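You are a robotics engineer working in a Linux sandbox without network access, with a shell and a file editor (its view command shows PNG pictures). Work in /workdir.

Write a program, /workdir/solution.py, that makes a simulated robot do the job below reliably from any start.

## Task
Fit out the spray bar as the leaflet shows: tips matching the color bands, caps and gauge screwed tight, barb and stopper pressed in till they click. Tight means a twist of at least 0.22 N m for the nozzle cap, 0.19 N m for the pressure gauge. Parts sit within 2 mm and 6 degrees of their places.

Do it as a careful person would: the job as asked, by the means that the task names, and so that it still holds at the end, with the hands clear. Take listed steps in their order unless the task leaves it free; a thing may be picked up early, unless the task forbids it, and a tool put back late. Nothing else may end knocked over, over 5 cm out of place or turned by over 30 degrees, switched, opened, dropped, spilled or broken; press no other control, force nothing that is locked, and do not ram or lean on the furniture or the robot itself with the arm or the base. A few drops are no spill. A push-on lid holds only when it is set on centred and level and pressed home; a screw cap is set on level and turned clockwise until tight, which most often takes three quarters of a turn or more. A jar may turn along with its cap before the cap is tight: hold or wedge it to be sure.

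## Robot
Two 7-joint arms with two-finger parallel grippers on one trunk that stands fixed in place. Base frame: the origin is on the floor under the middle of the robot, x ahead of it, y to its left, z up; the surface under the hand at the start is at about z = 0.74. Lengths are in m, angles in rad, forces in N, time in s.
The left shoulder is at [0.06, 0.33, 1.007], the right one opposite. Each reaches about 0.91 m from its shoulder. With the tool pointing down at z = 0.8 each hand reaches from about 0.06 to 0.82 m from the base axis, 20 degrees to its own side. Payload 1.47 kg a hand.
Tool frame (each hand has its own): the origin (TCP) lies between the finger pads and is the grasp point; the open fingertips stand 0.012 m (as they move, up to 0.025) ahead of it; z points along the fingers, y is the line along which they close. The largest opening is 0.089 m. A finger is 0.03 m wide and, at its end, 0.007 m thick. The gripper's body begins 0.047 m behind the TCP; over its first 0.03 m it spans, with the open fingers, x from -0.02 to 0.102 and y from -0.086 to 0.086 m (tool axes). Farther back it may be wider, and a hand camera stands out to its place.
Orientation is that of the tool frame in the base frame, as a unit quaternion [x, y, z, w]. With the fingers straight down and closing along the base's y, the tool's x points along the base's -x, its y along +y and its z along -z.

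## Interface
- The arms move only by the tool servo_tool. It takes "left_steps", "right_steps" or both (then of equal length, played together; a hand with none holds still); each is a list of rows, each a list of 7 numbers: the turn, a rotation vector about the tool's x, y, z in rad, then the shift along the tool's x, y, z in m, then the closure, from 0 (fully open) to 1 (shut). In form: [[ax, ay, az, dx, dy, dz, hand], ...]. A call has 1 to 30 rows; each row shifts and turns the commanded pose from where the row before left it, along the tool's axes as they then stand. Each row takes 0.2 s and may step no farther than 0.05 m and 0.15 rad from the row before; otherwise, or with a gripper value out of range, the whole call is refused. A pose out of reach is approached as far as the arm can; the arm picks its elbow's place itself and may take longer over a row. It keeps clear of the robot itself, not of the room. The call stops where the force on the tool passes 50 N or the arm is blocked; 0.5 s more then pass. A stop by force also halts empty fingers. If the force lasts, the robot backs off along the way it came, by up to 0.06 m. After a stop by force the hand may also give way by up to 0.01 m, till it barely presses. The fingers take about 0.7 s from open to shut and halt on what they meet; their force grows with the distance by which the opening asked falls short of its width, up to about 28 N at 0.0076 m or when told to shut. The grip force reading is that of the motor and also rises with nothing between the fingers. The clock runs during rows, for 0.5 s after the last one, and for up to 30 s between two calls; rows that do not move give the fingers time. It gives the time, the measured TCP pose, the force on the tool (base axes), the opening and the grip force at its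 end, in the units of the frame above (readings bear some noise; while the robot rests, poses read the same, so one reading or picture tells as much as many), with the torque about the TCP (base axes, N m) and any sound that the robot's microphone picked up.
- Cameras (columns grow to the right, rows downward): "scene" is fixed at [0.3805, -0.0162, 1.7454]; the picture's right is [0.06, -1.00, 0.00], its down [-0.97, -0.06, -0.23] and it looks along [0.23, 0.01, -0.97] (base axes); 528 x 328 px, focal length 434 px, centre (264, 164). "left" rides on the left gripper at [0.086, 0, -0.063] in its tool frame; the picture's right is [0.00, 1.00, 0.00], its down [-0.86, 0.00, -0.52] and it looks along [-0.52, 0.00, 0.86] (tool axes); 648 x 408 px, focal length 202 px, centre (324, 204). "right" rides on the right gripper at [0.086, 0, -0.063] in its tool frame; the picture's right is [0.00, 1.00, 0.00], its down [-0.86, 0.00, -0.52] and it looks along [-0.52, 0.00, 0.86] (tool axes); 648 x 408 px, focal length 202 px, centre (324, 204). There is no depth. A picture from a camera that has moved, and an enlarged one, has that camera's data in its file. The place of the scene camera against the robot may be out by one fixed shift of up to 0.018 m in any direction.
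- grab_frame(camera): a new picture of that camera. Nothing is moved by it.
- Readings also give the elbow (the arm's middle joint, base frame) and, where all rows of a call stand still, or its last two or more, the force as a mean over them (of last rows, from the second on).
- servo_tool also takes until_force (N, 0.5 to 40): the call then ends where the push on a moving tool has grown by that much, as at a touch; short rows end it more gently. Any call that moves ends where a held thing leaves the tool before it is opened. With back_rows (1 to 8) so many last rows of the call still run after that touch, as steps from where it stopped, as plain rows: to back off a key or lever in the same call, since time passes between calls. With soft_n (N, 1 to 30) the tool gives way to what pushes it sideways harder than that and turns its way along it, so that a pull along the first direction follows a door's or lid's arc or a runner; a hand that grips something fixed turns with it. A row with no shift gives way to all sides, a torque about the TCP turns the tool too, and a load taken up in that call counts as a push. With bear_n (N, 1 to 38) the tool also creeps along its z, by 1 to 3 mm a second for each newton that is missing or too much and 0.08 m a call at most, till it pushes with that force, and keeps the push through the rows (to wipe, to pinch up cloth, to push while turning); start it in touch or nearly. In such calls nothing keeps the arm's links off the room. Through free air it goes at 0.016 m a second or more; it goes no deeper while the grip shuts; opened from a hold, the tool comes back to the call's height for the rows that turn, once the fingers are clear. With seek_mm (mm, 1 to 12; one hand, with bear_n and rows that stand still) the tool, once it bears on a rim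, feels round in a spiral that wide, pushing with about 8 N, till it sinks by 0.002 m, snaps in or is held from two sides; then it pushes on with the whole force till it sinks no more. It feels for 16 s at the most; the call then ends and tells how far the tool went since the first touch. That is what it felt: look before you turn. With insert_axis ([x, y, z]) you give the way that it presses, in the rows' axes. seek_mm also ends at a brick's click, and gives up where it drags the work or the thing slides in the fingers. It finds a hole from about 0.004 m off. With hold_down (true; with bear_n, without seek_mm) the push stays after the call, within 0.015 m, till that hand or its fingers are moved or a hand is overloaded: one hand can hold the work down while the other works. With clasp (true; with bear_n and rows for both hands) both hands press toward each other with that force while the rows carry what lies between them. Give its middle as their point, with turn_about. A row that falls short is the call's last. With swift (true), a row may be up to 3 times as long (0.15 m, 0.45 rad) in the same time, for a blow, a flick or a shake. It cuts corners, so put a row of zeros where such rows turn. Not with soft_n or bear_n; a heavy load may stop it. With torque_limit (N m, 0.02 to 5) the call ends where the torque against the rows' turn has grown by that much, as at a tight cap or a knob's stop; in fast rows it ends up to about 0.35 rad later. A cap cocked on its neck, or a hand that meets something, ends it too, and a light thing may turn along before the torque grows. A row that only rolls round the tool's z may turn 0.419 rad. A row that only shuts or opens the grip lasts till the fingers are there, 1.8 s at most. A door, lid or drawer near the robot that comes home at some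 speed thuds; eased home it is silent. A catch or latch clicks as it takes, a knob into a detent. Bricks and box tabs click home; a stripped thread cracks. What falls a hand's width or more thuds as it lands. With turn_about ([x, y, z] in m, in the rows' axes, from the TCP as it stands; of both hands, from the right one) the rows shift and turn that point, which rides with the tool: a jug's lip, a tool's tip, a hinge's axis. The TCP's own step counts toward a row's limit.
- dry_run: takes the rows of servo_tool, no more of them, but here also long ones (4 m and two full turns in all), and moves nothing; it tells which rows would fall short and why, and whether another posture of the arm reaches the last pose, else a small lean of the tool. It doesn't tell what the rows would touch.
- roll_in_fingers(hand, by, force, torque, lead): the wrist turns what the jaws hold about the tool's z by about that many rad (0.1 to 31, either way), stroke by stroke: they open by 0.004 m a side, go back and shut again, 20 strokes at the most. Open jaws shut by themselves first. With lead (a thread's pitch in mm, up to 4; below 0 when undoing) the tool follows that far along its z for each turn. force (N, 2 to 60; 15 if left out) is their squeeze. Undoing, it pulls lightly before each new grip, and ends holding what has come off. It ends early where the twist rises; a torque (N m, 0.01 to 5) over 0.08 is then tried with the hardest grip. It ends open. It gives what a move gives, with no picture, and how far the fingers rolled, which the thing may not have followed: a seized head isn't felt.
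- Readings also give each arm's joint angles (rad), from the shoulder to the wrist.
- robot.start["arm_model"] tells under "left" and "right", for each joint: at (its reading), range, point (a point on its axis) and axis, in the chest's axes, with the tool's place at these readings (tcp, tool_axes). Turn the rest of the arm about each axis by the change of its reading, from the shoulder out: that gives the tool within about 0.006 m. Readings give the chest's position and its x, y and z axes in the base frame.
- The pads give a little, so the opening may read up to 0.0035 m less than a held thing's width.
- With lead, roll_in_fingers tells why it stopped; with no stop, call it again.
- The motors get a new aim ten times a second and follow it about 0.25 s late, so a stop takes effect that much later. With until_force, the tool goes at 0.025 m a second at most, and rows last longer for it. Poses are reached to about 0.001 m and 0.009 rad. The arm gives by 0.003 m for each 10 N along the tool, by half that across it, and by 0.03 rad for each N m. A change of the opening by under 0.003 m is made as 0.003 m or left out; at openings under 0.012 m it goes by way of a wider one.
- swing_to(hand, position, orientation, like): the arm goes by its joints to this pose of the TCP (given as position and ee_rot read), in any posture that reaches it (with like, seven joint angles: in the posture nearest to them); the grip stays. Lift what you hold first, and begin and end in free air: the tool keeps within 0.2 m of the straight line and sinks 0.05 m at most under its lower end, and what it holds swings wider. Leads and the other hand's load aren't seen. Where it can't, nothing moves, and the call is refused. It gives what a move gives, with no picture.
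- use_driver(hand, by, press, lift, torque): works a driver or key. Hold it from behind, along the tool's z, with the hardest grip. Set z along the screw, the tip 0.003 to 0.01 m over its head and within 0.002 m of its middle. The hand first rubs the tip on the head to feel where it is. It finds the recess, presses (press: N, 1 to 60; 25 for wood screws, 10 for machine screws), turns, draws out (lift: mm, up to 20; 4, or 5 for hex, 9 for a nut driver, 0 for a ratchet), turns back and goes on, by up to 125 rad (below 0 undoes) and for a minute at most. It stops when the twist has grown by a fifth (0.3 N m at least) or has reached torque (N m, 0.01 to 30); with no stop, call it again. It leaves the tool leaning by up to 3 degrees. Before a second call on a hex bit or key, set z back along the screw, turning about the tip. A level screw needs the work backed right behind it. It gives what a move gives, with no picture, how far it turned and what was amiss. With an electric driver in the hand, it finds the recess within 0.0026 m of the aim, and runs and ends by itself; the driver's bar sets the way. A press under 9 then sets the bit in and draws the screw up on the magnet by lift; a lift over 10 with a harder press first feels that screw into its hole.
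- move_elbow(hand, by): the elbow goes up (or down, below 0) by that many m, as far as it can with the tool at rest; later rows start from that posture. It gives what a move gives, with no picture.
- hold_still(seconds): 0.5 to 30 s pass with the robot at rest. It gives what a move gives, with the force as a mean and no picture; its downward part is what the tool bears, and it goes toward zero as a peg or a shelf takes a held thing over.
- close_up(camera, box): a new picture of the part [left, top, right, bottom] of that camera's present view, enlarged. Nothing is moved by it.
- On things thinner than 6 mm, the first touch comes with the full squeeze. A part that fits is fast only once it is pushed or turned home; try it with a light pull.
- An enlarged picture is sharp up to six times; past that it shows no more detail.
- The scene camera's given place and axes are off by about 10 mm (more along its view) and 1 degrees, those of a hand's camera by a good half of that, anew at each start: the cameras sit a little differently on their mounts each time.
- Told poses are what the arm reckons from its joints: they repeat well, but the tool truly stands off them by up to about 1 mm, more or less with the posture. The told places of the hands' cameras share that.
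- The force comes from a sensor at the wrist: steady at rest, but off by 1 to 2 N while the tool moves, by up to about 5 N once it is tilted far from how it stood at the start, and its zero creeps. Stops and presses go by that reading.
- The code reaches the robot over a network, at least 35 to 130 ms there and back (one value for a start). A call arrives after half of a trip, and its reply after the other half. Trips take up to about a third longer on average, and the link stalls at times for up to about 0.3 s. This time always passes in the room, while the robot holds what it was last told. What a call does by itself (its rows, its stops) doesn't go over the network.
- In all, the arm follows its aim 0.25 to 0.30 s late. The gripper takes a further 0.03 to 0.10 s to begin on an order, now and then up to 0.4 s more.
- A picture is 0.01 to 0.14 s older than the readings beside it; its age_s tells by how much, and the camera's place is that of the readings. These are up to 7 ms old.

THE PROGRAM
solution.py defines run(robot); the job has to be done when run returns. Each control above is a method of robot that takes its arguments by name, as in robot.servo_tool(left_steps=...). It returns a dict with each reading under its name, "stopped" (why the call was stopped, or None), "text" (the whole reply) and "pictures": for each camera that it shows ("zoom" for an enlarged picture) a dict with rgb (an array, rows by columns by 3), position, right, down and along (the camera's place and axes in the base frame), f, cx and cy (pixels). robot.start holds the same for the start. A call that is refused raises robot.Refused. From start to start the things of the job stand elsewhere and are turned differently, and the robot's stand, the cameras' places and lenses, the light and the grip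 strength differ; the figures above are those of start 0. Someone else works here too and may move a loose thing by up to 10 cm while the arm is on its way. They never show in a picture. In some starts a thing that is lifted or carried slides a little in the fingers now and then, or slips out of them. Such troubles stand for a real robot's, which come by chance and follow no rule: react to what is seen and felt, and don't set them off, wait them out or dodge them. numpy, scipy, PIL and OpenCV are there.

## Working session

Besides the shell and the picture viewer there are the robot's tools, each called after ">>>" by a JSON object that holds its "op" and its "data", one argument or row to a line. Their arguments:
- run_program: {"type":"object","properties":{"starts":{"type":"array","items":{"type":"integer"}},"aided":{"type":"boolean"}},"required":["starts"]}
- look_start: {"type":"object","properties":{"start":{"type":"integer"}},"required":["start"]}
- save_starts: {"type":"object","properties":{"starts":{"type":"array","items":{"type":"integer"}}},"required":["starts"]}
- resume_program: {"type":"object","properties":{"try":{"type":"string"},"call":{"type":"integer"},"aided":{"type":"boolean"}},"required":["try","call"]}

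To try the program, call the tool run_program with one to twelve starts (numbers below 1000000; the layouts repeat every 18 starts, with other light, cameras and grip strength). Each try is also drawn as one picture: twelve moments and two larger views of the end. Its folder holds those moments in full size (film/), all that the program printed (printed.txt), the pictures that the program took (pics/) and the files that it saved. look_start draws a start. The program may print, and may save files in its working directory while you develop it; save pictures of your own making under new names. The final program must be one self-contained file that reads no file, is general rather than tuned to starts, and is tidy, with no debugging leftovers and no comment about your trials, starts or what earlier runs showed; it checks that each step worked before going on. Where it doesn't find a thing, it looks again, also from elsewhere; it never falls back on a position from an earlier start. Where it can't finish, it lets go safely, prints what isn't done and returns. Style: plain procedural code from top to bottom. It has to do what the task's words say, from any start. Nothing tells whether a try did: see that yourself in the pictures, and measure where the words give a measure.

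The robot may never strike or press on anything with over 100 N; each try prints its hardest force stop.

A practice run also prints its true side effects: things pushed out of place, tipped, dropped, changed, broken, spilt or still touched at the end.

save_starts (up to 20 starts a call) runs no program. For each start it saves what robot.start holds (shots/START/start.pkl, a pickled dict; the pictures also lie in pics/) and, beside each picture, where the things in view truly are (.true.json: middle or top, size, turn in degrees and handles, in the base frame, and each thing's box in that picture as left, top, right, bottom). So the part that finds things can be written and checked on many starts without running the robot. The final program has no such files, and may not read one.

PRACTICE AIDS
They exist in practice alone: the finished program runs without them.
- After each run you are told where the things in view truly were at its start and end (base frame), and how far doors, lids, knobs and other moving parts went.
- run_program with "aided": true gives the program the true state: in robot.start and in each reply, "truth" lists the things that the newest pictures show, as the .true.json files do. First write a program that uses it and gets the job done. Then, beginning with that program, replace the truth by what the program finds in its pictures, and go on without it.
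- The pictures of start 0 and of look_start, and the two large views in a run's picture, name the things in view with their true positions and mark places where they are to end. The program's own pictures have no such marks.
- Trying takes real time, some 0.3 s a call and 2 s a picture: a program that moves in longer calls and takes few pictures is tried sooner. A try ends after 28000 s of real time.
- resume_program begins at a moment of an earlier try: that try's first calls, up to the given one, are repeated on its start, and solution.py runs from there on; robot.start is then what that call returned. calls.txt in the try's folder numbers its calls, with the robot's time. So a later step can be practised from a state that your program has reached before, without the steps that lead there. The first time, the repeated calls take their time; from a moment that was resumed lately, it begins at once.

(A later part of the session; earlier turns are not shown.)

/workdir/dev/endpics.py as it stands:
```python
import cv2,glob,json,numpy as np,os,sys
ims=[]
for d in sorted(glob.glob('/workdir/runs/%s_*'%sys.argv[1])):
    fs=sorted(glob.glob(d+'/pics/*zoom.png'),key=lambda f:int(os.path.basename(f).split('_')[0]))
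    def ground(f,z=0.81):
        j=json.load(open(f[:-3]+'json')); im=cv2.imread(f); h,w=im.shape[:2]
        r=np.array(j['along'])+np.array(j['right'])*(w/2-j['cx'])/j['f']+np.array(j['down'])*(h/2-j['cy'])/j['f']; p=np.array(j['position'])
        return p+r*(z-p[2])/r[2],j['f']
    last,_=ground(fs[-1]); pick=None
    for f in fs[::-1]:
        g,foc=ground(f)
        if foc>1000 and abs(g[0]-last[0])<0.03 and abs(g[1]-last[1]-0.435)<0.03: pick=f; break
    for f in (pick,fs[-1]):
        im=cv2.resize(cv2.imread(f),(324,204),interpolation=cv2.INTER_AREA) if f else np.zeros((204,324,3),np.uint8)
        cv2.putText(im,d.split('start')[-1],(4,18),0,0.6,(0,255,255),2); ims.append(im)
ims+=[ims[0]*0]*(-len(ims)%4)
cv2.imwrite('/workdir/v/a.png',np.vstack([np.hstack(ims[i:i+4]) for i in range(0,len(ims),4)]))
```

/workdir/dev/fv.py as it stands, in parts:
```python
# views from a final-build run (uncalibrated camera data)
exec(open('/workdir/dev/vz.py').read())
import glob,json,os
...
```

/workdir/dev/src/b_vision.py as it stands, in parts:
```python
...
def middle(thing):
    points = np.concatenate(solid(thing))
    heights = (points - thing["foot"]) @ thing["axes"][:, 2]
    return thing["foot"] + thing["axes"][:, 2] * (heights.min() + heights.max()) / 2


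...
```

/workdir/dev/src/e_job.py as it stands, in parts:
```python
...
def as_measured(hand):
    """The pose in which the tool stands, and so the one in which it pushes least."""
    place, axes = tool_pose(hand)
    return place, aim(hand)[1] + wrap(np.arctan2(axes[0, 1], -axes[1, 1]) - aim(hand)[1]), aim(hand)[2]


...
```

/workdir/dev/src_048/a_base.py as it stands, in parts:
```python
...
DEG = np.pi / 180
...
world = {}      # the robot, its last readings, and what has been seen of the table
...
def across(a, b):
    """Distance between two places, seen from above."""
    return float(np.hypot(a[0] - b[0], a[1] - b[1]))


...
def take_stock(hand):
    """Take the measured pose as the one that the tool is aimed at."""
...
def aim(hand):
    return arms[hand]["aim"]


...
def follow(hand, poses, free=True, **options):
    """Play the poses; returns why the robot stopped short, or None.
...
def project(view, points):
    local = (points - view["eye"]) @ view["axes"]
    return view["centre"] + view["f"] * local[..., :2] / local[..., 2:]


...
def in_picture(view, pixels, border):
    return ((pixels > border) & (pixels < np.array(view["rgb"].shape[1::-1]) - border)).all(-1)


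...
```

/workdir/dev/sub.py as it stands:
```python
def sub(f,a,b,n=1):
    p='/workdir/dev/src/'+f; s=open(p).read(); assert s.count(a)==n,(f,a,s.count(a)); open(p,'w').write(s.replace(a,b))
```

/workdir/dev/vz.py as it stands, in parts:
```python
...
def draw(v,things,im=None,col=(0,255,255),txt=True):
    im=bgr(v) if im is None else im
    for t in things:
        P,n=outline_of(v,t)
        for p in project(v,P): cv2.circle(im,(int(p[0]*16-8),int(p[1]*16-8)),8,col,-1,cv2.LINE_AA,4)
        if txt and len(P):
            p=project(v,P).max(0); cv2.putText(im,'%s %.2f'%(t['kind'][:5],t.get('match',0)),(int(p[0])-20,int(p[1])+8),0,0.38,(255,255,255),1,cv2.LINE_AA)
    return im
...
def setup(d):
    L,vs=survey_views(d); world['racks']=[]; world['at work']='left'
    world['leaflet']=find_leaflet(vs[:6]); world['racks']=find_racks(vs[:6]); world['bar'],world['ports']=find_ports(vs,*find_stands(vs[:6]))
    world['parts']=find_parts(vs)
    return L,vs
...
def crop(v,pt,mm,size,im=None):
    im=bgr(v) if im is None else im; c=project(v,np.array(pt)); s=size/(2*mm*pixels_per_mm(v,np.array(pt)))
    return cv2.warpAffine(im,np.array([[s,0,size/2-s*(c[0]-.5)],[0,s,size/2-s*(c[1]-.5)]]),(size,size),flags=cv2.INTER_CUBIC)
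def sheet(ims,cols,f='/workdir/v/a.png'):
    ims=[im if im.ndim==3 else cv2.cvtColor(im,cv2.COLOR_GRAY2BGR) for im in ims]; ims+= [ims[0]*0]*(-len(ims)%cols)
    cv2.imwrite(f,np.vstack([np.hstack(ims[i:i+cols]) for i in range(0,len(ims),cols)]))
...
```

```bash
cd /workdir && cat dev/src/a_base.py; sed -n 380,520p dev/src/e_job.py
```

```text
"""Fit out the spray bar: strainers, gaskets, tips, caps, gauge, then barb and stopper.

Every part is found and measured with the hand cameras.  The bar may stand beyond the reach of an
upright tool, so the hands work leaning outward, camera on top, and hold the parts at that slant.
A tool pose is a place, a heading (where the camera side points) and a lean; the jaws close level.
Lengths are in metres and angles in radians, except where a name or a comment says mm.
"""
import cv2
import numpy as np
from scipy.ndimage import gaussian_filter1d, map_coordinates, maximum_filter1d
from scipy.optimize import linear_sum_assignment
from scipy.spatial.transform import Rotation

MM = 0.001
DEG = np.pi / 180
UP = np.array([0.0, 0.0, 1.0])
TABLE = 0.74
TRAVEL_Z = 0.91
SIDE = {"left": 1, "right": -1}
OTHER = {"left": "right", "right": "left"}
FULL_OPEN = 0.0888
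CAMERA_PLACE = np.array([0.086, 0.0, -0.063])
CAMERA_AXES = np.array([[0.0, -0.856, -0.517], [1.0, 0.0, 0.0], [0.0, -0.517, 0.856]])

arms = {}       # per hand: commanded pose, jaw closure, camera calibration
world = {}      # the robot, its last readings, and what has been seen of the table


class Trouble(Exception):
    """A step did not work out; the text says how."""


MISHAPS = (Trouble, ValueError, cv2.error)      # the last two come from pictures that make no sense


# ---------------------------------------------------------------- geometry

def unit(v):
    return v / np.linalg.norm(v, axis=-1, keepdims=True)


def level(heading):
    return np.array([np.cos(heading), np.sin(heading), 0.0])


def wrap(angle):
    return (angle + np.pi) % (2 * np.pi) - np.pi


def across(a, b):
    """Distance between two places, seen from above."""
    return float(np.hypot(a[0] - b[0], a[1] - b[1]))


def tool_axes(heading, lean):
    x = np.cos(lean) * level(heading) + np.sin(lean) * UP
    z = np.sin(lean) * level(heading) - np.cos(lean) * UP
    return np.column_stack([x, np.cross(z, x), z])


def shoulder(hand):
    return np.array([0.06, 0.33 * SIDE[hand], 1.007])


def outward(hand, place):
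    """Heading from the shoulder to a place."""
    way = place - shoulder(hand)
    return float(np.arctan2(way[1], way[0]))


def fingertip(gap):
    """How far the fingertips stand ahead of the TCP; they swing on links of 55 mm."""
    return np.sqrt(0.055 ** 2 - (gap / 2 - 0.009) ** 2) - 0.0299


# ---------------------------------------------------------------- motion

def ask(control, **arguments):
    try:
        reply = getattr(world["robot"], control)(**arguments)
    except world["robot"].Refused as refusal:
        raise Trouble("%s was refused: %s" % (control, refusal)) from refusal
    if "left_position" in reply:
        world["readings"] = reply
        world["heard"] += reply.get("heard") or ""
    return reply


def reading(hand, name):
    return np.array(world["readings"][hand + "_" + name])


def tool_pose(hand):
    place = reading(hand, "position") - UP * arms[hand]["height error"]
    return place, Rotation.from_quat(reading(hand, "ee_rot")).as_matrix()


def opening(hand):
    return float(reading(hand, "gripper_width"))


def take_stock(hand):
    """Take the measured pose as the one that the tool is aimed at."""
    arm = arms[hand]
    arm["place"], arm["axes"] = tool_pose(hand)
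    x, y, z = arm["axes"].T
    heading = arm["aim"][1] + wrap(np.arctan2(y[0], -y[1]) - arm["aim"][1])
    arm["aim"] = arm["place"], heading, float(np.arctan2(x[2], -z[2]))


def leg(start, end, stride=0.035, turn=0.12):
    """Poses along a straight way between two poses, eased at both ends."""
    span = max(np.linalg.norm(end[0] - start[0]) / stride, np.hypot(end[1] - start[1], end[2] - start[2]) / turn)
    count = max(1, int(np.ceil(span)))
    pace = np.ones(count) if count < 2 else np.r_[0.5, np.ones(count - 1), 0.5]
    return [tuple(a + share * (b - a) for a, b in zip(start, end)) for share in np.cumsum(pace) / pace.sum()]


def aim(hand):
    return arms[hand]["aim"]


def rows_for(hand, poses):
    place, axes = arms[hand]["place"], arms[hand]["axes"]
    rows = []
    for next_place, heading, lean in poses:
        next_axes = tool_axes(heading, lean)
        turn = Rotation.from_matrix(axes.T @ next_axes).as_rotvec()
        rows.append(np.r_[turn, axes.T @ (next_place - place), arms[hand]["closure"]].tolist())
        place, axes = next_place, next_axes
    return rows


def follow(hand, poses, free=True, **options):
    """Play the poses; returns why the robot stopped short, or None.

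    Rows are steps from the robot's own aim, which is not told.  While the tool is free, each
    measured pose improves the estimate of it.
    """
    arm = arms[hand]
    for first in range(0, len(poses), 30):
        batch = poses[first:first + 30]
        reply = ask("servo_tool", **{hand + "_steps": rows_for(hand, batch)}, **options)
        place, axes = batch[-1][0], tool_axes(*batch[-1][1:])
        trust = free * min(1.0, 0.4 + len(batch) / 25)
        measured, measured_axes = tool_pose(hand)
        turn = Rotation.from_matrix(axes.T @ measured_axes).as_rotvec()
        arm.update(aim=batch[-1], place=place + trust * (measured - place),
                   axes=axes @ Rotation.from_rotvec(0.4 * free * turn).as_matrix())
        if reply["stopped"]:
            take_stock(hand)
            return reply["stopped"]
    return None


def off_pose(hand):
    """Whether the tool stands clearly off its aim."""
    place, axes = tool_pose(hand)
    turn = Rotation.from_matrix(axes.T @ tool_axes(*aim(hand)[1:])).magnitude()
    return np.linalg.norm(place - aim(hand)[0]) > 5 * MM or turn > 2 * DEG


def wrist_places(hand, places, axes):
    """Where the wrist's middle is for these tool poses."""
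    along = axes[..., 2]
    flange = places - 0.247 * along
    back = shoulder(hand) - flange
    return flange + 0.076 * unit(back - along * (back * along).sum(-1, keepdims=True))


def stretch(hand, places, axes):
    """Distance from shoulder to wrist; the arm is straight at 0.649."""
    return np.linalg.norm(wrist_places(hand, places, axes) - shoulder(hand), axis=-1)


def within_reach(hand, pose):
    """The pose, moved toward the shoulder or away from it till the arm is neither straight nor folded up."""
    place, heading, lean = pose
    while stretch(hand, place, tool_axes(heading, lean)) > 0.638:
        place = place - 0.003 * level(outward(hand, place))
    while stretch(hand, place, tool_axes(heading, lean)) < 0.24:
        place = place + 0.003 * level(outward(hand, place))
    return place, heading, lean


def unwound(hand, pose):
    """The same pose with its heading counted so that the wrist is twisted least."""
    straight = outward(hand, pose[0])
    return pose[0], straight + wrap(pose[1] - straight), pose[2]


def raised(pose, by):
    return pose[0] + UP * by, pose[1], pose[2]


def orbit(pose, centre, by):
    """The pose turned about an upright line."""
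    return centre + Rotation.from_rotvec(UP * by).apply(pose[0] - centre), pose[1] + by, pose[2]


def twisted(hand):
    """Whether the arm has wound itself out of its plain posture."""
    joints = reading(hand, "joint angles")
    return (np.abs(joints[[2, 4]]) > 1.3).any() or joints[5] < -0.2 or abs(reading(hand, "elbow")[1]) > 0.45


def in_steps(hand, poses):
    """The way from the present aim through some poses, in steps that the arm can take."""
    way = []
    for a, b in zip([aim(hand)] + poses, poses):
        too_far = np.linalg.norm(a[0] - b[0]) > 0.04 or np.ptp([a[1:], b[1:]], 0).max() > 0.1
        way += leg(a, b, 0.025) if too_far else [b]
    return way


def in_reach(hand, poses, further):
    """Whether the arm, going on from its present posture, gets through the poses and then the further ones."""
    way = in_steps(hand, poses)
    every = int(np.ceil(len(way) / (30 - len(further))))
    reply = ask("dry_run", **{hand + "_steps": rows_for(hand, way[::-every][::-1] + list(further))})
    note("DRY", len(way), len(further), reply["text"][:150], reading(hand, "joint angles")) if "every row is in reach" not in reply["text"] else None
    return "every row is in reach" in reply["text"]


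def go_along(hand, poses):
    """Move through poses in free air; returns whether the tool has reached the last."""
    stopped = follow(hand, in_steps(hand, poses))
    if stopped:
        raise Trouble("the %s arm stopped on its way: %s" % (hand, stopped))
    arrived = not off_pose(hand)
    if not arrived:
        note("SHORT", (tool_pose(hand)[0] - aim(hand)[0]) / MM, reading(hand, "joint angles"))
        take_stock(hand)
    return arrived


def high_way(hand, end):
    """Poses straight up and then across, above everything."""
    top = raised(aim(hand), max(0, TRAVEL_Z - aim(hand)[0][2]))
    return [top] + [within_reach(hand, step) for step in leg(top, end, 0.03, 0.095)[:-1]] + [end]


def gate(hand, pose):
    """A pose near the given one that is high and open enough for the arm to swing by its joints."""
    place, heading, lean = pose
    farther = 0.35 * max(0, np.sin(lean) - 0.5)
    distance = np.clip(across(place, shoulder(hand)), 0.42, 0.54) + farther
    x, y, _ = shoulder(hand) + level(outward(hand, place)) * distance
    high = np.array([x, np.clip(y, -0.38, 0.38), max(1.0 - farther / 3, place[2])])
    return within_reach(hand, (high, heading, max(0, lean)))


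def swing(hand, pose):
    """Swing the arm into its plain posture, elbow up, at that pose; returns whether it found a way."""
    place, heading, lean = pose
    bearing = outward(hand, place)
    plain = [-SIDE[hand] * bearing, 0.1, 0.0, 1.8, 0.0, 1.0, SIDE[hand] * (heading - bearing)]
    try:
        ask("swing_to", hand=hand, position=place.tolist(), like=plain,
            orientation=Rotation.from_matrix(tool_axes(heading, lean)).as_quat().tolist())
    except Trouble:
        note("REFUSED", reading(hand, "joint angles"))
        return False
    arms[hand]["aim"] = pose
    take_stock(hand)
    return True


def swing_toward(hand, pose):
    """Rise and swing over to the neighbourhood of a pose; a badly wound arm goes by way of other poses."""
    place, heading, lean = aim(hand)
    others = [(np.array([x, y * SIDE[hand], z]), 0.0, 10 * DEG)
              for x, y, z in ((0.58, 0.3, 1.03), (0.58, 0.05, 1.03), (0.45, 0.2, 1.12), (0.62, 0.2, 1.12))]
    for turn in ((heading, lean), (outward(hand, place), 50 * DEG), (heading, 30 * DEG), (heading, 0.0)):
        go_along(hand, high_way(hand, gate(hand, (place, *turn))))
        note("gate", np.degrees(turn), reading(hand, "joint angles")) if twisted(hand) else None
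        if swing(hand, gate(hand, pose)):
            return
        if any(swing(hand, other) for other in [aim(hand)] + others):
            swing(hand, gate(hand, pose))
            return


def travel(hand, pose, further=()):
    """Go to a pose or to the place over it, in a posture from which the further poses are in reach as well."""
    end = within_reach(hand, unwound(hand, raised(pose, max(0, TRAVEL_Z - pose[0][2]))))
    for attempt in range(3):
        far = across(aim(hand)[0], end[0]) > 0.2
        if attempt or twisted(hand) or far or not in_reach(hand, high_way(hand, end), further):
            swing_toward(hand, end)
        if go_along(hand, high_way(hand, end)):
            return
    raise Trouble("the %s arm does not reach its pose" % hand)


def creep(hand, place, force=5.0, slow=4 * MM):
    """Move straight to a place, the last bit slowly, and stop at a touch; returns whether one came."""
    start, (_, heading, lean) = arms[hand]["place"], aim(hand)
    length = np.linalg.norm(place - start) + 1e-9
    way, fast = (place - start) / length, max(0, length - slow)
    marks = np.r_[np.linspace(0, fast, int(np.ceil(fast / (5 * MM))) + 1)[1:],
                  np.linspace(fast, length, int(np.ceil((length - fast) / MM)) + 1)[1:]]
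    stopped = follow(hand, [(start + way * mark, heading, lean) for mark in marks], free=force < 6, until_force=force)
    if stopped and "force" not in stopped:
        raise Trouble("the %s arm stopped on its way: %s" % (hand, stopped))
    if stopped:
        reached = start + way * ((tool_pose(hand)[0] - start) @ way)
        arms[hand].update(place=reached, axes=tool_axes(heading, lean), aim=(reached, heading, lean))
    return bool(stopped)


def move_upright(hand, height, force=5.0, slow=4 * MM):
    return creep(hand, np.r_[aim(hand)[0][:2], height], force, slow)


def press(hand, force, seconds, **options):
    """Press straight down with that force and ease off again; returns the height reached under the load."""
    heading, lean = aim(hand)[1:]
    heights = []
    for push, time, ways in ((force, seconds, options), (2.0, 0.8 + force / 30, {"soft_n": 3.0})):
        rows = [[0.0] * 6 + [arms[hand]["closure"]]] * round(time / 0.2)
        down = -tool_pose(hand)[1][2]
        ask("servo_tool", **{hand + "_steps": rows}, bear_n=push, insert_axis=down.tolist(), **ways)
        heights.append(tool_pose(hand)[0][2])
        note("bear", push, ways, (tool_pose(hand)[0] - aim(hand)[0]) / MM, reading(hand, "wrist_force"), opening(hand) / MM, world["readings"].get("heard") or "", (world["readings"]["stopped"] or "")[:90])
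    take_stock(hand)
    arms[hand]["aim"] = aim(hand)[0], heading, lean
    return heights[0]


def glide(hand, *poses, stride=0.01):
    """Move through some poses in free air."""
    stopped = follow(hand, [step for a, b in zip((aim(hand),) + poses, poses) for step in leg(a, b, stride)])
    if stopped:
        raise Trouble("the %s arm stopped on its way: %s" % (hand, stopped))


def settle(hand, pose, within=0.4 * MM, tries=4):
    """Go to a pose close by, and nudge the tool till it reads that near it."""
    place, heading, lean = pose
    for attempt in range(tries):
        nudge = 0.25 * DEG * np.array([np.cos(2.4 * attempt), np.sin(2.4 * attempt)]) * (attempt > 0)
        glide(hand, (place, heading + nudge[0], lean + nudge[1]))
        miss = place - tool_pose(hand)[0]
        if np.hypot(*miss[:2]) < within * (1 + attempt / tries) and abs(miss[2]) < 2.5 * within:
            return
    if off_pose(hand):
        raise Trouble("the %s arm does not reach its pose" % hand)


def set_jaws(hand, gap):
    """Open or shut the jaws to that gap; returns the opening reached."""
    arms[hand]["closure"] = float(np.clip(1 - gap / FULL_OPEN, 0, 1))
    ask("servo_tool", **{hand + "_steps": [[0.0] * 6 + [arms[hand]["closure"]]]})
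    return opening(hand)


def park(hand):
    travel(hand, (np.array([0.42, 0.50 * SIDE[hand], 1.0]), 20 * DEG * SIDE[hand], 10 * DEG))


# ---------------------------------------------------------------- pictures

def take_view(hand, box):
    """An enlarged picture from a hand camera, with the camera's calibrated pose."""
    picture = ask("close_up", camera=hand, box=[int(round(side)) for side in box])["pictures"]["zoom"]
    place, axes = tool_pose(hand)
    arm = arms[hand]
    return {"rgb": picture["rgb"].astype(np.float32), "f": picture["f"],
            "centre": np.array([picture["cx"], picture["cy"]]), "hand": hand,
            "eye": place + axes @ arm["eye"], "axes": axes @ arm["eye_axes"],
            "tool": (place, axes), "opening": opening(hand)}


def project(view, points):
    local = (points - view["eye"]) @ view["axes"]
    return view["centre"] + view["f"] * local[..., :2] / local[..., 2:]


def on_plane(view, pixels, height):
    """Where the sight lines through these pixels meet a level plane."""
    flat = (np.asarray(pixels, float) - view["centre"]) / view["f"]
    rays = np.concatenate([flat, np.ones_like(flat[..., :1])], -1) @ view["axes"].T
    return view["eye"] + rays * (height - view["eye"][2]) / np.minimum(rays[..., 2:], -1e-3)


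def view_of(hand, point, zoom):
    """A picture enlarged around a point of the room."""
    place, axes = tool_pose(hand)
    lens = arms[hand]["lens"]
    local = ((point - place) @ axes - arms[hand]["eye"]) @ arms[hand]["eye_axes"]
    half = lens["size"] / 2 / zoom
    pixel = np.clip(lens["centre"] + lens["f"] * local[:2] / local[2], half, lens["size"] - half)
    return take_view(hand, np.r_[pixel - half, pixel + half])


def sample(image, pixels):
    return map_coordinates(image, [pixels[..., 1] - 0.5, pixels[..., 0] - 0.5], order=1, mode="nearest")


def in_picture(view, pixels, border):
    return ((pixels > border) & (pixels < np.array(view["rgb"].shape[1::-1]) - border)).all(-1)


def find_edges(image, pixels, normals, reach):
    """Along each normal, the offset and the steepness of the image's steepest fall."""
    offsets = np.arange(-reach - 3, reach + 3.01, 0.5)
    profiles = sample(image, pixels[:, None] + offsets[:, None] * normals[:, None])
    fall = -2 * gaussian_filter1d(profiles, 2.0, axis=1, order=1)[:, 5:-5]
    best = fall[:, 1:-1].argmax(1) + 1
    before, peak, after = (fall[np.arange(len(best)), best + k] for k in (-1, 0, 1))
    fine = np.clip(0.5 * (before - after) / np.minimum(before - 2 * peak + after, -1e-9), -1, 1)
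    return offsets[5:-5][best] + 0.5 * fine, peak * ((peak >= before) & (peak >= after))


def edge_equations(view, image, points, normals, pivot, reach, least):
    """How a shift and a turn about the pivot move an outline toward the picture's edges.

    Returns one row of six factors (pixels per metre and per radian) and one miss in pixels for
    each outline point that has an edge within reach.
    """
    pixels = project(view, points)
    misses, steepness = find_edges(image, pixels, normals, reach)
    local = (points - view["eye"]) @ view["axes"]
    pull = np.column_stack([normals, -(normals * local[:, :2]).sum(1) / local[:, 2]])
    pull = (pull * view["f"] / local[:, 2:]) @ view["axes"].T
    good = (steepness > least) & in_picture(view, pixels, 4)
    return np.column_stack([pull, np.cross(points - pivot, pull)])[good], misses[good]


def robust_step(rows, misses, prior_rows, prior_misses, scale):
    """Least squares that lets stray edges go; the prior rows come in units of their spread."""
    step = np.zeros(rows.shape[1])
    for spread in (4 * scale, 2 * scale, scale, scale, scale):
        weights = 1 / (1 + ((misses - rows @ step) / spread) ** 2)
        step = np.linalg.solve((rows.T * weights) @ rows + prior_rows.T @ prior_rows,
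                               (rows.T * weights) @ misses + prior_rows.T @ prior_misses)
    return step


# ---------------------------------------------------------------- camera calibration

def finger_outline(view):
    """Points on the finger edges that a hand's camera sees, and their normals in the picture."""
    face, tip = view["opening"] / 2, fingertip(view["opening"])
    lines = []
    for side in (-1, 1):
        lines += [((x, side * face, tip - 0.75 * MM), (1, 0, 0), (0, -side, 0))
                  for x in np.linspace(-10, 10, 14) * MM]
        lines += [((-14.7 * MM, side * face, tip - back), (0, 0, 1), (0, -side, 0))
                  for back in np.linspace(5, 32, 18) * MM]
        lines += [((14.8 * MM, side * (face + out), tip - 0.9 * MM), (0, 1, 0), (0, 0, 1))
                  for out in np.linspace(2.5, 5.2, 6) * MM]
        lines += [((15.7 * MM, side * (face + 6.8 * MM), tip - back), (0, 0, 1), (0, side, 0))
                  for back in np.linspace(5, 18, 12) * MM if face > 30 * MM]
    points, tangents, outwards = (np.array(column, float) for column in zip(*lines))
    pixels = project(view, points)
    along = project(view, points + 0.1 * MM * tangents) - pixels
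    normals = unit(np.column_stack([along[:, 1], -along[:, 0]]))
    side = np.sign(((project(view, points + 0.1 * MM * outwards) - pixels) * normals).sum(1))
    return points, normals * side[:, None]


def calibrate(hand):
    """Find how the camera sits on the hand from its view of the hand's own fingers."""
    views = []
    for gap, boxes in ((0.02, [(243, 204, 405, 306)]), (FULL_OPEN, [(170, 220, 332, 322), (316, 220, 478, 322)])):
        set_jaws(hand, gap)
        views += [take_view(hand, box) for box in boxes]
    eye, axes = CAMERA_PLACE, unit(CAMERA_AXES.T).T
    pivot = np.array([0.0, 0.0, 0.015])
    for reach in (70, 50, 30, 16, 8, 4, 3, 3):
        found = []
        for view in views:
            view = dict(view, eye=eye, axes=axes)
            darkness = -view["rgb"][..., 2] / np.percentile(view["rgb"][..., 2], 75)
            found.append(edge_equations(view, darkness, *finger_outline(view), pivot, reach, 0.06))
        rows, misses = (np.concatenate(column) for column in zip(*found))
        steady = np.diag([1 / 0.01] * 3 + [1 / (0.1 * DEG if reach > 20 else 2 * DEG)] * 3) * max(1, reach / 4)
        step = robust_step(rows, misses, steady, np.zeros(6), max(0.4, reach / 12))
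        back = Rotation.from_rotvec(-step[3:]).as_matrix()
        eye, axes = pivot + back @ (eye - pivot - step[:3]), back @ axes
    arms[hand].update(eye=eye, eye_axes=axes)
    return np.sum(np.abs(misses) < 1.5) > 100
    for force, aside in ((25.0, 0), (38.0, 0), (38.0, 2.5 * MM), (38.0, -2.5 * MM)):
        over = tamp(port, kind, force, aside)
        if over is None:
            return False
        if kind == "gasket" and over < 1.2 * MM:
            return True
        if kind != "gasket" and "snap" in world["heard"]:
            print("The %s has clicked home." % kind)
            return True
    raise Trouble("the %s does not go home" % kind)


def confirm(port, kind):
    """Check that a part is in its port, and press it home if it is a push fit; returns whether it is there."""
    port["holds"].append(seated(port, kind))
    if look_into(port, kind) and (kind not in PRESSED or press_home(port, kind)):
        return True
    port["holds"].pop()
    return False


# ---------------------------------------------------------------- screwing

PITCH = 1.45 * MM / (2 * np.pi)
# Per kind: the twist to reach, in N m, and the least turn after which it may come.
THREADS = {"cap": (0.33, 250 * DEG), "gauge": (0.3, 800 * DEG)}
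MOST_STROKES = 50


def twist_on(hand, port):
    """The torque about a port's axis that the wrist reads, counterclockwise from above."""
    lever = tool_pose(hand)[0] - port["foot"]
    return (reading(hand, "wrist_torque") + np.cross(lever, reading(hand, "wrist_force")))[2]


def as_measured(hand):
    """The pose in which the tool stands, and so the one in which it pushes least."""
    place, axes = tool_pose(hand)
    return place, aim(hand)[1] + wrap(np.arctan2(axes[0, 1], -axes[1, 1]) - aim(hand)[1]), aim(hand)[2]


def turn_clockwise(hand, port, angle, dip):
    """Swing the tool about a port's axis, following the thread; returns whether the twist rose on the way."""
    start = raised(as_measured(hand), -dip)
    turns = -np.linspace(0, angle, int(angle / 0.1) + 2)[1:]
    poses = [raised(orbit(start, port["foot"], turn), turn * PITCH) for turn in turns]
    return any(follow(hand, poses[first:first + 7], free=False, torque_limit=0.2) for first in range(0, len(poses), 7))


def pull_tight(hand, port, wanted):
    """Turn on in small steps while the twist rises, till it is the wanted one; returns whether it got there."""
    slack = twist_on(hand, port)
    for step in range(14):
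        follow(hand, [orbit(aim(hand), port["foot"], -2 * DEG)] * 2, free=False)
        torque = twist_on(hand, port) - slack
        if torque > wanted or step > 1 and torque < 0.08:
            break
    note("pull", step, torque)
    return torque > wanted


def make_stroke(hand, port, heading, wanted):
    """Turn the held part clockwise, up to that heading or as far as the arm gets; returns whether it felt tight."""
    start, tight = as_measured(hand)[1], False
    for _ in range(4):
        rest = as_measured(hand)[1] - heading
        if tight or rest < 5 * DEG or not turn_clockwise(hand, port, rest, 2.5 * MM * (port["turned"] < np.pi)):
            break
        tight = pull_tight(hand, port, wanted)
    port["turned"] += start - as_measured(hand)[1]
    return tight


def regrip(hand, port, home, heading):
    """Swing the open jaws round the part to that heading and shut them again."""
    pose = raised(orbit(home, port["foot"], heading - home[1]), -max(0, port["turned"]) * PITCH)
    turns = np.linspace(aim(hand)[1] - heading, 0, int(abs(aim(hand)[1] - heading) / 0.12) + 2)[1:]
    follow(hand, [orbit(pose, port["foot"], turn) for turn in turns])
    settle(hand, pose, MM, 1)
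    set_jaws(hand, 0)
    if not holding(hand):
        raise Trouble("the %s is no longer on its port" % arms[hand]["held"]["kind"])


def unscrew(hand, port, home, stroke):
    """Turn a part back off its thread; ends holding it."""
    while port["turned"] > -0.5:
        set_jaws(hand, arms[hand]["held"]["width"] + 9 * MM)
        regrip(hand, port, home, stroke[1])
        start, turns = as_measured(hand), np.linspace(0, stroke[0] - stroke[1], 24)[1:]
        follow(hand, [raised(orbit(start, port["foot"], turn), turn * PITCH) for turn in turns], free=False)
        port["turned"] -= turns[-1]


def screw_in(hand, port, plan):
    """Set the held cap or gauge on its thread and turn it clockwise, stroke by stroke, till it is tight."""
    kind, width = arms[hand]["held"]["kind"], arms[hand]["held"]["width"]
    wanted, least_turn = THREADS[kind]
    feed(hand, port, 6 * MM if kind == "cap" else 4 * MM, seat_of(kind)[0] + MM, 10.0)
    home, most_turn = raised(aim(hand), port["turned"] * PITCH), port["turned"] + least_turn + 4 * np.pi
    stroke = np.array(plan["stroke"]) + home[1] - plan["put"][1]
    for _ in range(MOST_STROKES):
        if port["turned"] > most_turn:
            break
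        tight = make_stroke(hand, port, stroke[1], wanted)
        loaded = twist_on(hand, port)
        set_jaws(hand, width + 9 * MM)
        torque = loaded - twist_on(hand, port)
        note("turn", np.degrees(port["turned"]), (tool_pose(hand)[0] - home[0])[2] / MM, depth_in(hand, port) / MM, torque, tight, world["heard"])
        if tight and torque > 0.85 * wanted:
            if port["turned"] > least_turn:
                print("The %s is tight: %.2f N m after %.0f degrees." % (kind, torque, port["turned"] / DEG))
                port["holds"].append(seated(port, kind))
                return let_go(hand)
            unscrew(hand, port, home, stroke)
            raise Trouble("the %s was cocked on its thread" % kind)
        regrip(hand, port, home, stroke[0])
    raise Trouble("the %s does not get tight" % kind)


def screw_on(port, kind):
    """Take hold of a cap or gauge that already stands on its port, and screw it tight."""
    part = seated(port, kind)
    part["foot"] = part["foot"] + UP * 3 * MM
    plan = plan_fitting(part, port)
    if not plan:
        raise Trouble("the %s cannot be gripped on its port" % kind)
    hand, plan["pick"] = plan["hand"], raised(plan["put"], 3 * MM)
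    arms[hand]["failed"].append(plan["put"])
    port["holds"].append(part)
    put_to_work(hand)
    grasp(part, plan, *stroke_ends(port, plan))
    port["holds"].pop()
    screw_in(hand, port, plan)


# ---------------------------------------------------------------- the job

def best_plan(kind, port):
    """The known part of that kind that is best taken next, and the plan to fit it or to move it to a better place."""
    parts = [part for part in world["parts"] if part["kind"] == kind]
```

```bash
cd /workdir && python3 dev/endpics.py 049; ls runs | tail -50
```

```text
044_start109
044_start110
044_start111
045_start106
045_start112
045_start113
045_start114
045_start115
045_start116
046_start117
046_start118
046_start119
046_start120
046_start121
046_start122
046_start123
046_start124
046_start125
046_start126
046_start127
046_start134
047_start119
047_start126
048_start128
048_start129
048_start130
048_start131
048_start132
048_start133
048_start135
048_start136
048_start137
048_start138
048_start139
048_start140
049_start141
049_start142
049_start143
049_start144
049_start145
049_start147
049_start148
049_start152
049_start155
049_start156
049_start157
049_start158
050_start152
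051_start152
052_start152
```

View /workdir/v/a.png

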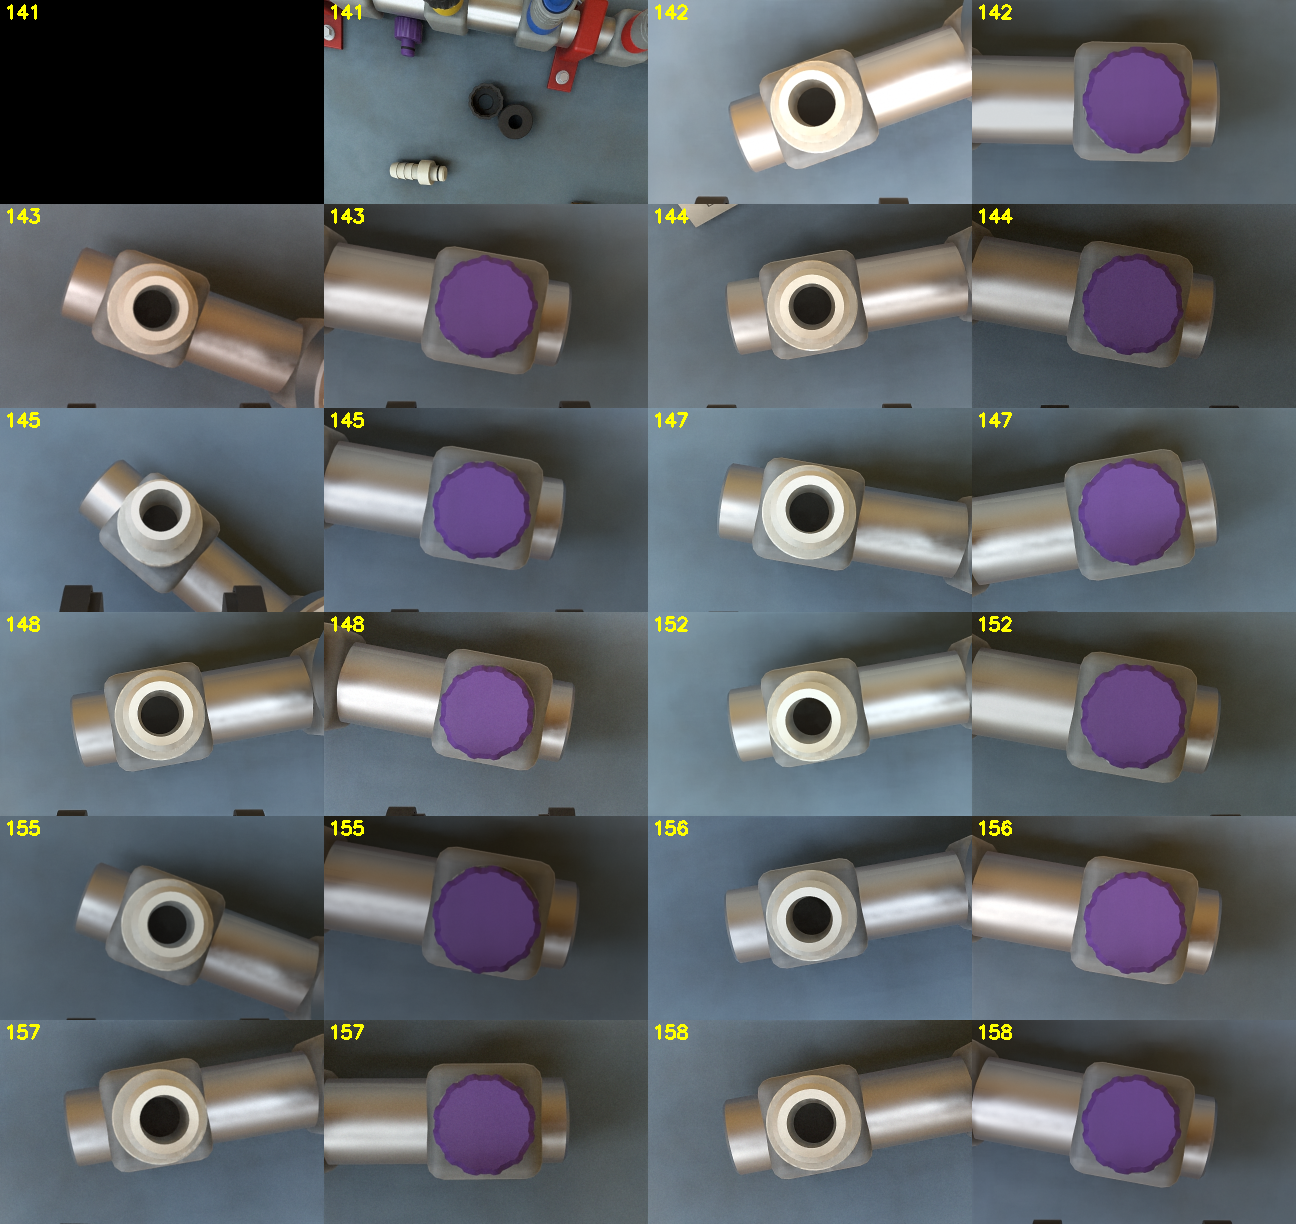

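```bash
cd /workdir && python3 - <<'E'
exec(open('/workdir/dev/sub.py').read())
sub('e_job.py','''    return any(follow(hand, poses[first:first + 7], free=False, torque_limit=0.2) for first in range(0, len(poses), 7))
''','''    for first in range(0, len(poses), 7):
        if follow(hand, poses[first:first + 7], free=False, torque_limit=0.2):
            return True
        if abs(as_measured(hand)[1] - aim(hand)[1]) > 3 * DEG:
            take_stock(hand)
            break
    return False
''')
sub('e_job.py','''    """Swing the tool about a port's axis, following the thread; returns whether the twist rose on the way."""
''','''    """Swing the tool about a port's axis along the thread, as far as the arm gets; returns whether the twist rose."""
''')
E
cat > /tmp/t10.py <<'E'
import sys,glob
exec(open('/workdir/dev/vz.py').read())
_b=blobs
for d in sys.argv[1:]:
    out=[];ts=[]
    try:
        for on in (0,1):
            blobs=_b if on else (lambda v,m,l,mo,lo=None:_b(v,m,l,mo))
            t=time.time(); L,vs=setup(d); ts.append(time.time()-t)
            out.append([(p['kind'],middle(p),p['agreed']) for p in world['parts']])
    except Exception as e:
        print(d,'ERR',repr(e)); continue
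    a,b=out
    diff=[]
    for x,y,s in ((a,b,'-'),(b,a,'+')):
        for k,m,g in x:
            same=[q for q in y if q[0]==k and across(q[1],m)<0.002]
            if not same: diff.append('%s%s %s %.2f'%(s,k,np.round(m[:2]*1e3),g))
            elif s=='+' and abs(same[0][2]-g)>0.05: diff.append('%s %.2f>%.2f'%(k,same[0][2],g))
    print(d[-12:],len(a),len(b),np.round(ts,1),diff,flush=True)
E
ls -d runs/*/log.pkl | wc -l
(python3 /tmp/t10.py $(ls -d runs/046_* runs/045_* | head -18) > /tmp/o1.txt 2>&1 &) ; timeout 560 python3 /tmp/t10.py $(ls -d runs/044_* runs/04[0-3]_* | while read d; do [ -f $d/log.pkl ] && echo $d; done | tail -16); cat /tmp/o1.txt
```

```text
150
runs/040_start91 ERR KeyError('left')
/041_start91 17 17 [8.3 9.1] []
runs/042_start91 ERR ValueError('need at least one array to concatenate')
runs/043_start90 ERR ValueError('need at least one array to concatenate')
044_start100 20 23 [9.4 9.2] ['+strainer [ 711. -192.] 0.43', '+strainer [ 710. -251.] 0.40', '+strainer [ 732. -247.] 0.35']
044_start101 19 20 [6.8 6.5] ['+strainer [ 709. -193.] 0.43']
044_start102 19 19 [6.8 7.2] []
044_start103 19 19 [6.5 6.8] []
044_start104 19 19 [8.5 8.9] []
044_start105 21 22 [9.2 9.4] ['+strainer [ 727. -356.] 0.37']
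044_start106 20 20 [8.5 8. ] []
044_start107 19 19 [7.2 7.7] []
044_start108 21 21 [8.1 8.3] []
044_start109 20 20 [7.5 7.5] []
044_start110 20 20 [6.9 7. ] []
044_start111 19 19 [6.9 6.7] []
045_start106 22 22 [7.8 8.6] []
045_start112 21 21 [8.3 8.8] []
045_start113 19 19 [7.3 6.9] []
045_start114 19 19 [9.  9.3] []
045_start115 20 20 [7.6 8. ] []
045_start116 21 21 [6.9 7.5] []
runs/046_start117 ERR FileNotFoundError(2, 'No such file or directory')
runs/046_start118 ERR FileNotFoundError(2, 'No such file or directory')
runs/046_start119 ERR FileNotFoundError(2, 'No such file or directory')
runs/046_start120 ERR FileNotFoundError(2, 'No such file or directory')
runs/046_start121 ERR FileNotFoundError(2, 'No such file or directory')
runs/046_start122 ERR FileNotFoundError(2, 'No such file or directory')
runs/046_start123 ERR FileNotFoundError(2, 'No such file or directory')
runs/046_start124 ERR FileNotFoundError(2, 'No such file or directory')
runs/046_start125 ERR FileNotFoundError(2, 'No such file or directory')
runs/046_start126 ERR FileNotFoundError(2, 'No such file or directory')
runs/046_start127 ERR FileNotFoundError(2, 'No such file or directory')
runs/046_start134 ERR FileNotFoundError(2, 'No such file or directory')
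```

```bash
cd /workdir && sed -n 300,470p dev/src/b_vision.py
```

```text
    """Height of the table or rack under a place."""
    for rack in world["racks"]:
        size = KINDS[rack["kind"]][1][0].max(0)
        if (np.abs((place - rack["foot"]) @ rack["axes"])[:2] < size[:2]).all():
            return TABLE + size[2]
    return TABLE


def ways_to_rest(view, kind, pixel, heading):
    """The poses in which a thing of that kind could show at this pixel, the usual ones first."""
    spot = on_plane(view, pixel, TABLE + 0.012)
    floor = TABLE if kind in RACKS else floor_at(spot)
    if kind == "gasket":
        peg = min(pegs(), key=lambda peg: across(peg["foot"], spot), default=None)
        away = across(peg["foot"], spot) if peg else 1.0
        poses = [(0, 0, TABLE + 0.015)] * (away < 0.007) + [(0, 0, floor)] * (away > 0.0135)
        if 0.007 <= away < 0.0165:
            poses.append((36 * DEG, np.arctan2(*(spot - peg["foot"])[1::-1]), floor))
        groups = [poses]
    elif kind in RACKS:
        groups = [[(0, heading + np.pi / 2, floor)]]
    else:
        turns = 2 if kind == "barb" else 8
        headings = [heading + 2 * np.pi * turn / turns for turn in range(turns)]
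        groups = [[(tilt * DEG, way, floor) for way in (headings if tilt % 180 else [heading])]
                  for tilt in KINDS[kind][3]]
    for group in groups:
        things = [resting(kind, *pose) for pose in group]
        for thing in things:
            thing["foot"] = thing["foot"] + spot * (1, 1, 0)
            centre = aspect(view, thing)[1][0].mean(0) if KINDS[kind][2] else middle(thing)
            thing["foot"] = thing["foot"] + on_plane(view, pixel, centre[2]) - centre
        yield things


def blobs(view, mask, least, most, longest=np.inf):
    """Middle pixel and heading of the long side for each patch whose area, in square mm, is in range.

    A patch of more than the longest length, in mm, may be two things that touch, so its halves count as well.
    """
    count, labels, stats, centres = cv2.connectedComponentsWithStats(mask.astype(np.uint8))
    for label in range(1, count):
        spot = on_plane(view, centres[label], TABLE)
        area = stats[label, cv2.CC_STAT_AREA] / pixels_per_mm(view, spot) ** 2
        if least < area < most and 0.27 < spot[0] < 0.98 and abs(spot[1]) < 0.62:
            pixels = np.argwhere(labels == label)[::3, ::-1]
            ground = on_plane(view, pixels, TABLE)[:, :2]
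            long_side = np.linalg.eigh(np.cov(ground.T))[1][:, 1]
            along = (ground - ground.mean(0)) @ long_side / MM
            halves = [pixels[side * along > 0].mean(0) for side in (-1, 1) if np.ptp(along) > longest]
            for centre in [centres[label]] + halves:
                yield centre + 0.5, np.arctan2(long_side[1], long_side[0])


def cores(view, mask, radius):
    """What stays of a mask's patches, their holes filled, when that many mm are pared off."""
    filled = np.zeros(mask.shape, np.uint8)
    contours = cv2.findContours(mask.astype(np.uint8), cv2.RETR_EXTERNAL, cv2.CHAIN_APPROX_SIMPLE)[0]
    cv2.drawContours(filled, contours, -1, 1, -1)
    scale = pixels_per_mm(view, on_plane(view, np.array(mask.shape[::-1]) / 2, TABLE))
    return cv2.distanceTransform(filled, cv2.DIST_L2, 5) > radius * scale


def find(view, kind, hidden):
    """The poses in which things of a kind would explain what the view shows outside the hidden pixels."""
    colour, pieces = KINDS[kind][:2]
    mask = (likeness(view, colour) > 0) & ~hidden
    if kind in RACKS:
        spots = list(blobs(view, cores(view, mask, 3), 3000, 10000))
    else:
        pare = {"cap": 11, "gauge": 8, "barb": 3, "gasket": 0, "strainer": 1}.get(kind, 2)
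        most = 2500 if colour in ("white", "black") else 900
        longest = {"black": 36, "yellow": 31, "orange": 31}.get(colour, np.inf)
        spots = list(blobs(view, cores(view, mask, pare), 15, most, longest))
    if kind == "cap" and view["eye"][2] < TABLE + 0.27:
        spots += blobs(view, cores(view, mask, 7), 15, 400)
    if kind == "gasket":
        spots += blobs(view, cores(view, mask, 6), 5, 100)
    if kind == "gauge":
        spots += blobs(view, cores(view, (likeness(view, "metal") > 0.4) & ~hidden, 8), 100, 1500)
    found = []
    for pixel, heading in spots:
        for rank, things in enumerate(ways_to_rest(view, kind, pixel, heading)):
            tries = [fit(view, thing, ON_A_FLOOR, (7, 4, 2, 1.2)) for thing in things]
            tries = [thing for thing in tries
                     if thing["match"] > 0.3 and (kind != "cap" or passes_for_a_cap(view, thing))]
            for thing in sorted(tries, key=lambda thing: -thing["match"])[:2]:
                if in_picture(view, project(view, np.concatenate(placed(thing, pieces))), 2).all():
                    sight = unit(view["eye"] - thing["foot"])[2] * pixels_per_mm(view, thing["foot"]) ** 0.25
                    found.append(dict(thing, rank=rank, worth=thing["match"] * sight, view=view, pixel=pixel))
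            if any(thing["match"] > 0.8 for thing in tries):
                break
    return found


def inside(point, points):
    """How far a point lies inside the hull of some points in the plane."""
    return cv2.pointPolygonTest(cv2.convexHull(points.astype(np.float32)), (point[0], point[1]), True)


def overlap(thing, other):
    """Whether a thing's middle lies on or right beside another thing, seen from above."""
    return inside(middle(thing), np.concatenate(solid(other))[:, :2]) > -0.65 * radius_of(thing["kind"])


def best_of(things):
    """The things whose place on the table and in the picture no better seen one takes, each with those that it beat."""
    kept = []
    for thing in sorted(things, key=lambda thing: -thing["worth"]):
        view, pixel = thing.pop("view"), thing.pop("pixel")
        better = [other for other in kept
                  if overlap(thing, other) or inside(pixel, project(view, np.concatenate(solid(other)))) > 0]
        if better:
            better[0]["rivals"].append(thing)
        else:
            kept.append(dict(thing, rivals=[]))
    return kept


# ---------------------------------------------------------------- what stands on the table

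GRID = np.stack(np.meshgrid(np.arange(0.3, 1.0, 0.002), np.arange(-0.62, 0.62, 0.002), [0.0], indexing="ij"),
                -1)[:, :, 0]


def from_above(view, image, height):
    """An image laid out on the grid, and the cells that the view holds."""
    pixels = project(view, GRID + UP * height)
    return sample(image, pixels), in_picture(view, pixels, 2)


def leaflet_pixels(view):
    """The pixels of any wide sheet of paper at the back of the table."""
    paper = cv2.morphologyEx((likeness(view, "paper") > 0).astype(np.uint8), cv2.MORPH_CLOSE, np.ones((5, 5), np.uint8))
    mask = np.zeros(paper.shape, np.uint8)
    for contour in cv2.findContours(paper, cv2.RETR_EXTERNAL, cv2.CHAIN_APPROX_SIMPLE)[0]:
        ground = on_plane(view, contour[:, 0], TABLE)
        x, y, _ = ground.mean(0)
        if cv2.contourArea(ground[:, :2].astype(np.float32)) > 0.006 and x > 0.75 > 1.3 * abs(y):
            cv2.fillConvexPoly(mask, cv2.convexHull(contour), 1)
    return mask > 0


def find_leaflet(views):
    """Slabs that step back and up over the leaning leaflet."""
    hides, shows = np.zeros((2,) + GRID.shape[:2], bool)
    for view in views:
        paper, seen = from_above(view, leaflet_pixels(view).astype(np.float32), TABLE)
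        hides |= seen & (paper > 0.5)
        shows |= seen & (paper < 0.5) & (from_above(view, np.abs(tones(view)[..., :2]).max(2), TABLE)[0] < 0.07)
    cells = GRID[cv2.morphologyEx((hides & ~shows).astype(np.uint8), cv2.MORPH_OPEN, np.ones((3, 3), np.uint8)) > 0]
    if not len(cells):
        return []
    rim = cells[cv2.convexHull(cells[:, :2].astype(np.float32), returnPoints=False)[:, 0]]
    return [np.r_[rim + (0.014 * step, 0, TABLE + 0.045 * step), rim + (0.014 * step, 0, TABLE + 0.045 * (step + 1))]
            for step in range(7)]


def find_racks(views):
    """The wooden racks; the one for the gaskets has pegs where the other has dark holes."""
    racks = []
    for view in views:
        for rack in [rack for kind in RACKS for rack in find(view, kind, leaflet_pixels(view))]:
            spots = [drum(10, 10, 4) + np.array([0, along, 0]) for along in PEG_PLACES]
            top, holes = (np.median(tones(view)[covered(view, placed(rack, pieces)), 2])
                          for pieces in (KINDS[rack["kind"]][1], spots))
            if rack["kind"] != "fitting rack":
                rack["kind"] = "strainer rack" if holes < top - 0.55 else "peg rack"
            racks.append(rack)
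    best = {}
    for rack in best_of(racks):
```

```bash
cd /workdir && grep -n "^KINDS" -A42 dev/src/b_vision.py; grep -n "def find_parts" -B2 -A45 dev/src/b_vision.py
python3 - <<'E'
exec(open('/workdir/dev/vz.py').read())
ims=[]
for d,pts in (('runs/044_start100',[(711,-192),(710,-251)]),('runs/044_start105',[(727,-356)])):
    L,vs=setup(d)
    for p in pts:
        pt=np.array([p[0]/1e3,p[1]/1e3,0.75])
        own=[v for v in vs if in_picture(v,project(v,pt),30)]
        for v in own[-2:]:
            ims.append(crop(v,pt,70,300,draw(v,[q for q in world['parts'] if across(middle(q),pt)<0.08])))
sheet(ims,3)
E
```

```text
48:KINDS = {
49-    "strainer": ("yellow", [drum(23.8, 26.5, 9.15), drum(0, 2.45, 4.6, 6.15)], [drum(2.45, 23.8, 6.15)], (0, 83, 180)),
50-    "gasket": ("orange", [drum(0, 4, 9.15)], [], (0, 36)),
51-    "green tip": ("green", TIP, [], (0, 101, 180)),
52-    "yellow tip": ("yellow", TIP, [], (0, 101, 180)),
53-    "blue tip": ("blue", TIP, [], (0, 101, 180)),
54-    "red tip": ("red", TIP, [], (0, 101, 180)),
55-    "cap": ("black", [drum(0, 17, 16.6)], [], (0, 180, 90)),
56-    "gauge": ("white", GAUGE_FACES, GAUGE_BODY, (0, 90, 50, 180)),
57-    "barb": ("white", BARB, [], (97, 0)),
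58-    "stopper": ("purple", STOPPER, [], (90, 65, 0, 180)),
59-    "peg rack": ("wood", [block((-16, 16), (-97.5, 97.5), (0, 6))], [], (0,)),
60-    "strainer rack": ("wood", [block((-16.5, 16.5), (-100, 100), (0, 12))], [], (0,)),
61-    "fitting rack": ("wood", [block((-20, 20), (-82.5, 82.5), (0, 15))], [], (0,)),
62-    "nozzle": ("bore", [drum(-1, -1, 9.55)], [], ()),
63-    "inlet": ("bore", [drum(-1.2, -1.2, 8.2)], [], ()),
64-    "gauge port": ("bore", [drum(-1.2, -1.2, 6.85)], [], ()),
65-    "flush port": ("bore", [drum(-1.2, -1.2, 6.2)], [], ()),
66-}
67-HOLES = {"gasket": drum(0, 4, 4.7)}
68-LOOSE, RACKS = tuple(KINDS)[:10], tuple(KINDS)[10:13]
69-PEG_PLACES = (-0.075, -0.025, 0.025, 0.075)
70-PEG = [drum(6, 15, 7), drum(15, 19, 4)]
71-BANDS = ("green", "yellow", "blue", "red")
72-
73-# The bar's ports: kind, place along the bar and height of the rim over the table, in mm.
74-PORTS = [("inlet", 220, 61), ("gauge port", 150, 61), ("nozzle", 75, 80), ("nozzle", 0, 80), ("nozzle", -75, 80),
75-         ("nozzle", -150, 80), ("flush port", -215, 61)]
76-STANDS = (-112.5, 112.5)
77-BAR = ([block((-13, 13), (-246, 246), (13, 33)), block((-9, 9), (-246, 246), (33, 39))]
78-       + [block((-44, 44), (y - 11, y + 11), (0, 9)) for y in STANDS]
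79-       + [block((-19, 19), (y - 9, y + 9), (9, 49)) for y in STANDS]
80-       + [drum(9, 13, 6) + np.array([x, y, 0]) * MM for x in (-32, 32) for y in STANDS]
81-       + [block((-17, 17), (y - 17, y + 17), (9, 43)) for _, y, _ in PORTS]
82-       + [drum(43, rim, 13.3) + np.array([0, y, 0]) * MM for _, y, rim in PORTS])
83-
84-
85-def placed(thing, pieces):
86-    return [thing["foot"] + piece @ thing["axes"].T for piece in pieces]
87-
88-
89-def solid(thing):
90-    return placed(thing, KINDS[thing["kind"]][1] + KINDS[thing["kind"]][2])
580-
581-
582:def find_parts(views):
583-    """The loose parts that some views show; each is judged by all the views that have it in plain sight."""
584-    nearby = [shift((1, 0, 0), 0.002), shift((0, 1, 0), 0.002), twist(UP, 0.05)]
585-    parts = []
586-    for view in views:
587-        mend_glare(view)
588-    for view in views:
589-        wood = grown(covered(view, [solid(rack)[0] for rack in world["racks"]]), 5) & (tones(view)[..., 1] < -0.25)
590-        for kind in filter(missing, LOOSE):
591-            for part in find(view, kind, out_of_sight(view) | (wood & (KINDS[kind][0] in ("yellow", "white")))):
592-                matches = [fit(other, part, nearby, (2.5, 1.2))["match"] for other in views
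593-                           if other is not view and in_plain_sight(other, part)]
594-                agreed = (part["match"] + sum(matches) + 0.2) / (len(matches) + 1.4) - 0.08 * part["rank"] ** 0.5
595-                if agreed > 0.33:
596-                    parts.append(dict(part, agreed=agreed, worth=agreed + 0.1 * part["worth"] + 6 * radius_of(kind)))
597-    return best_of(parts)
```

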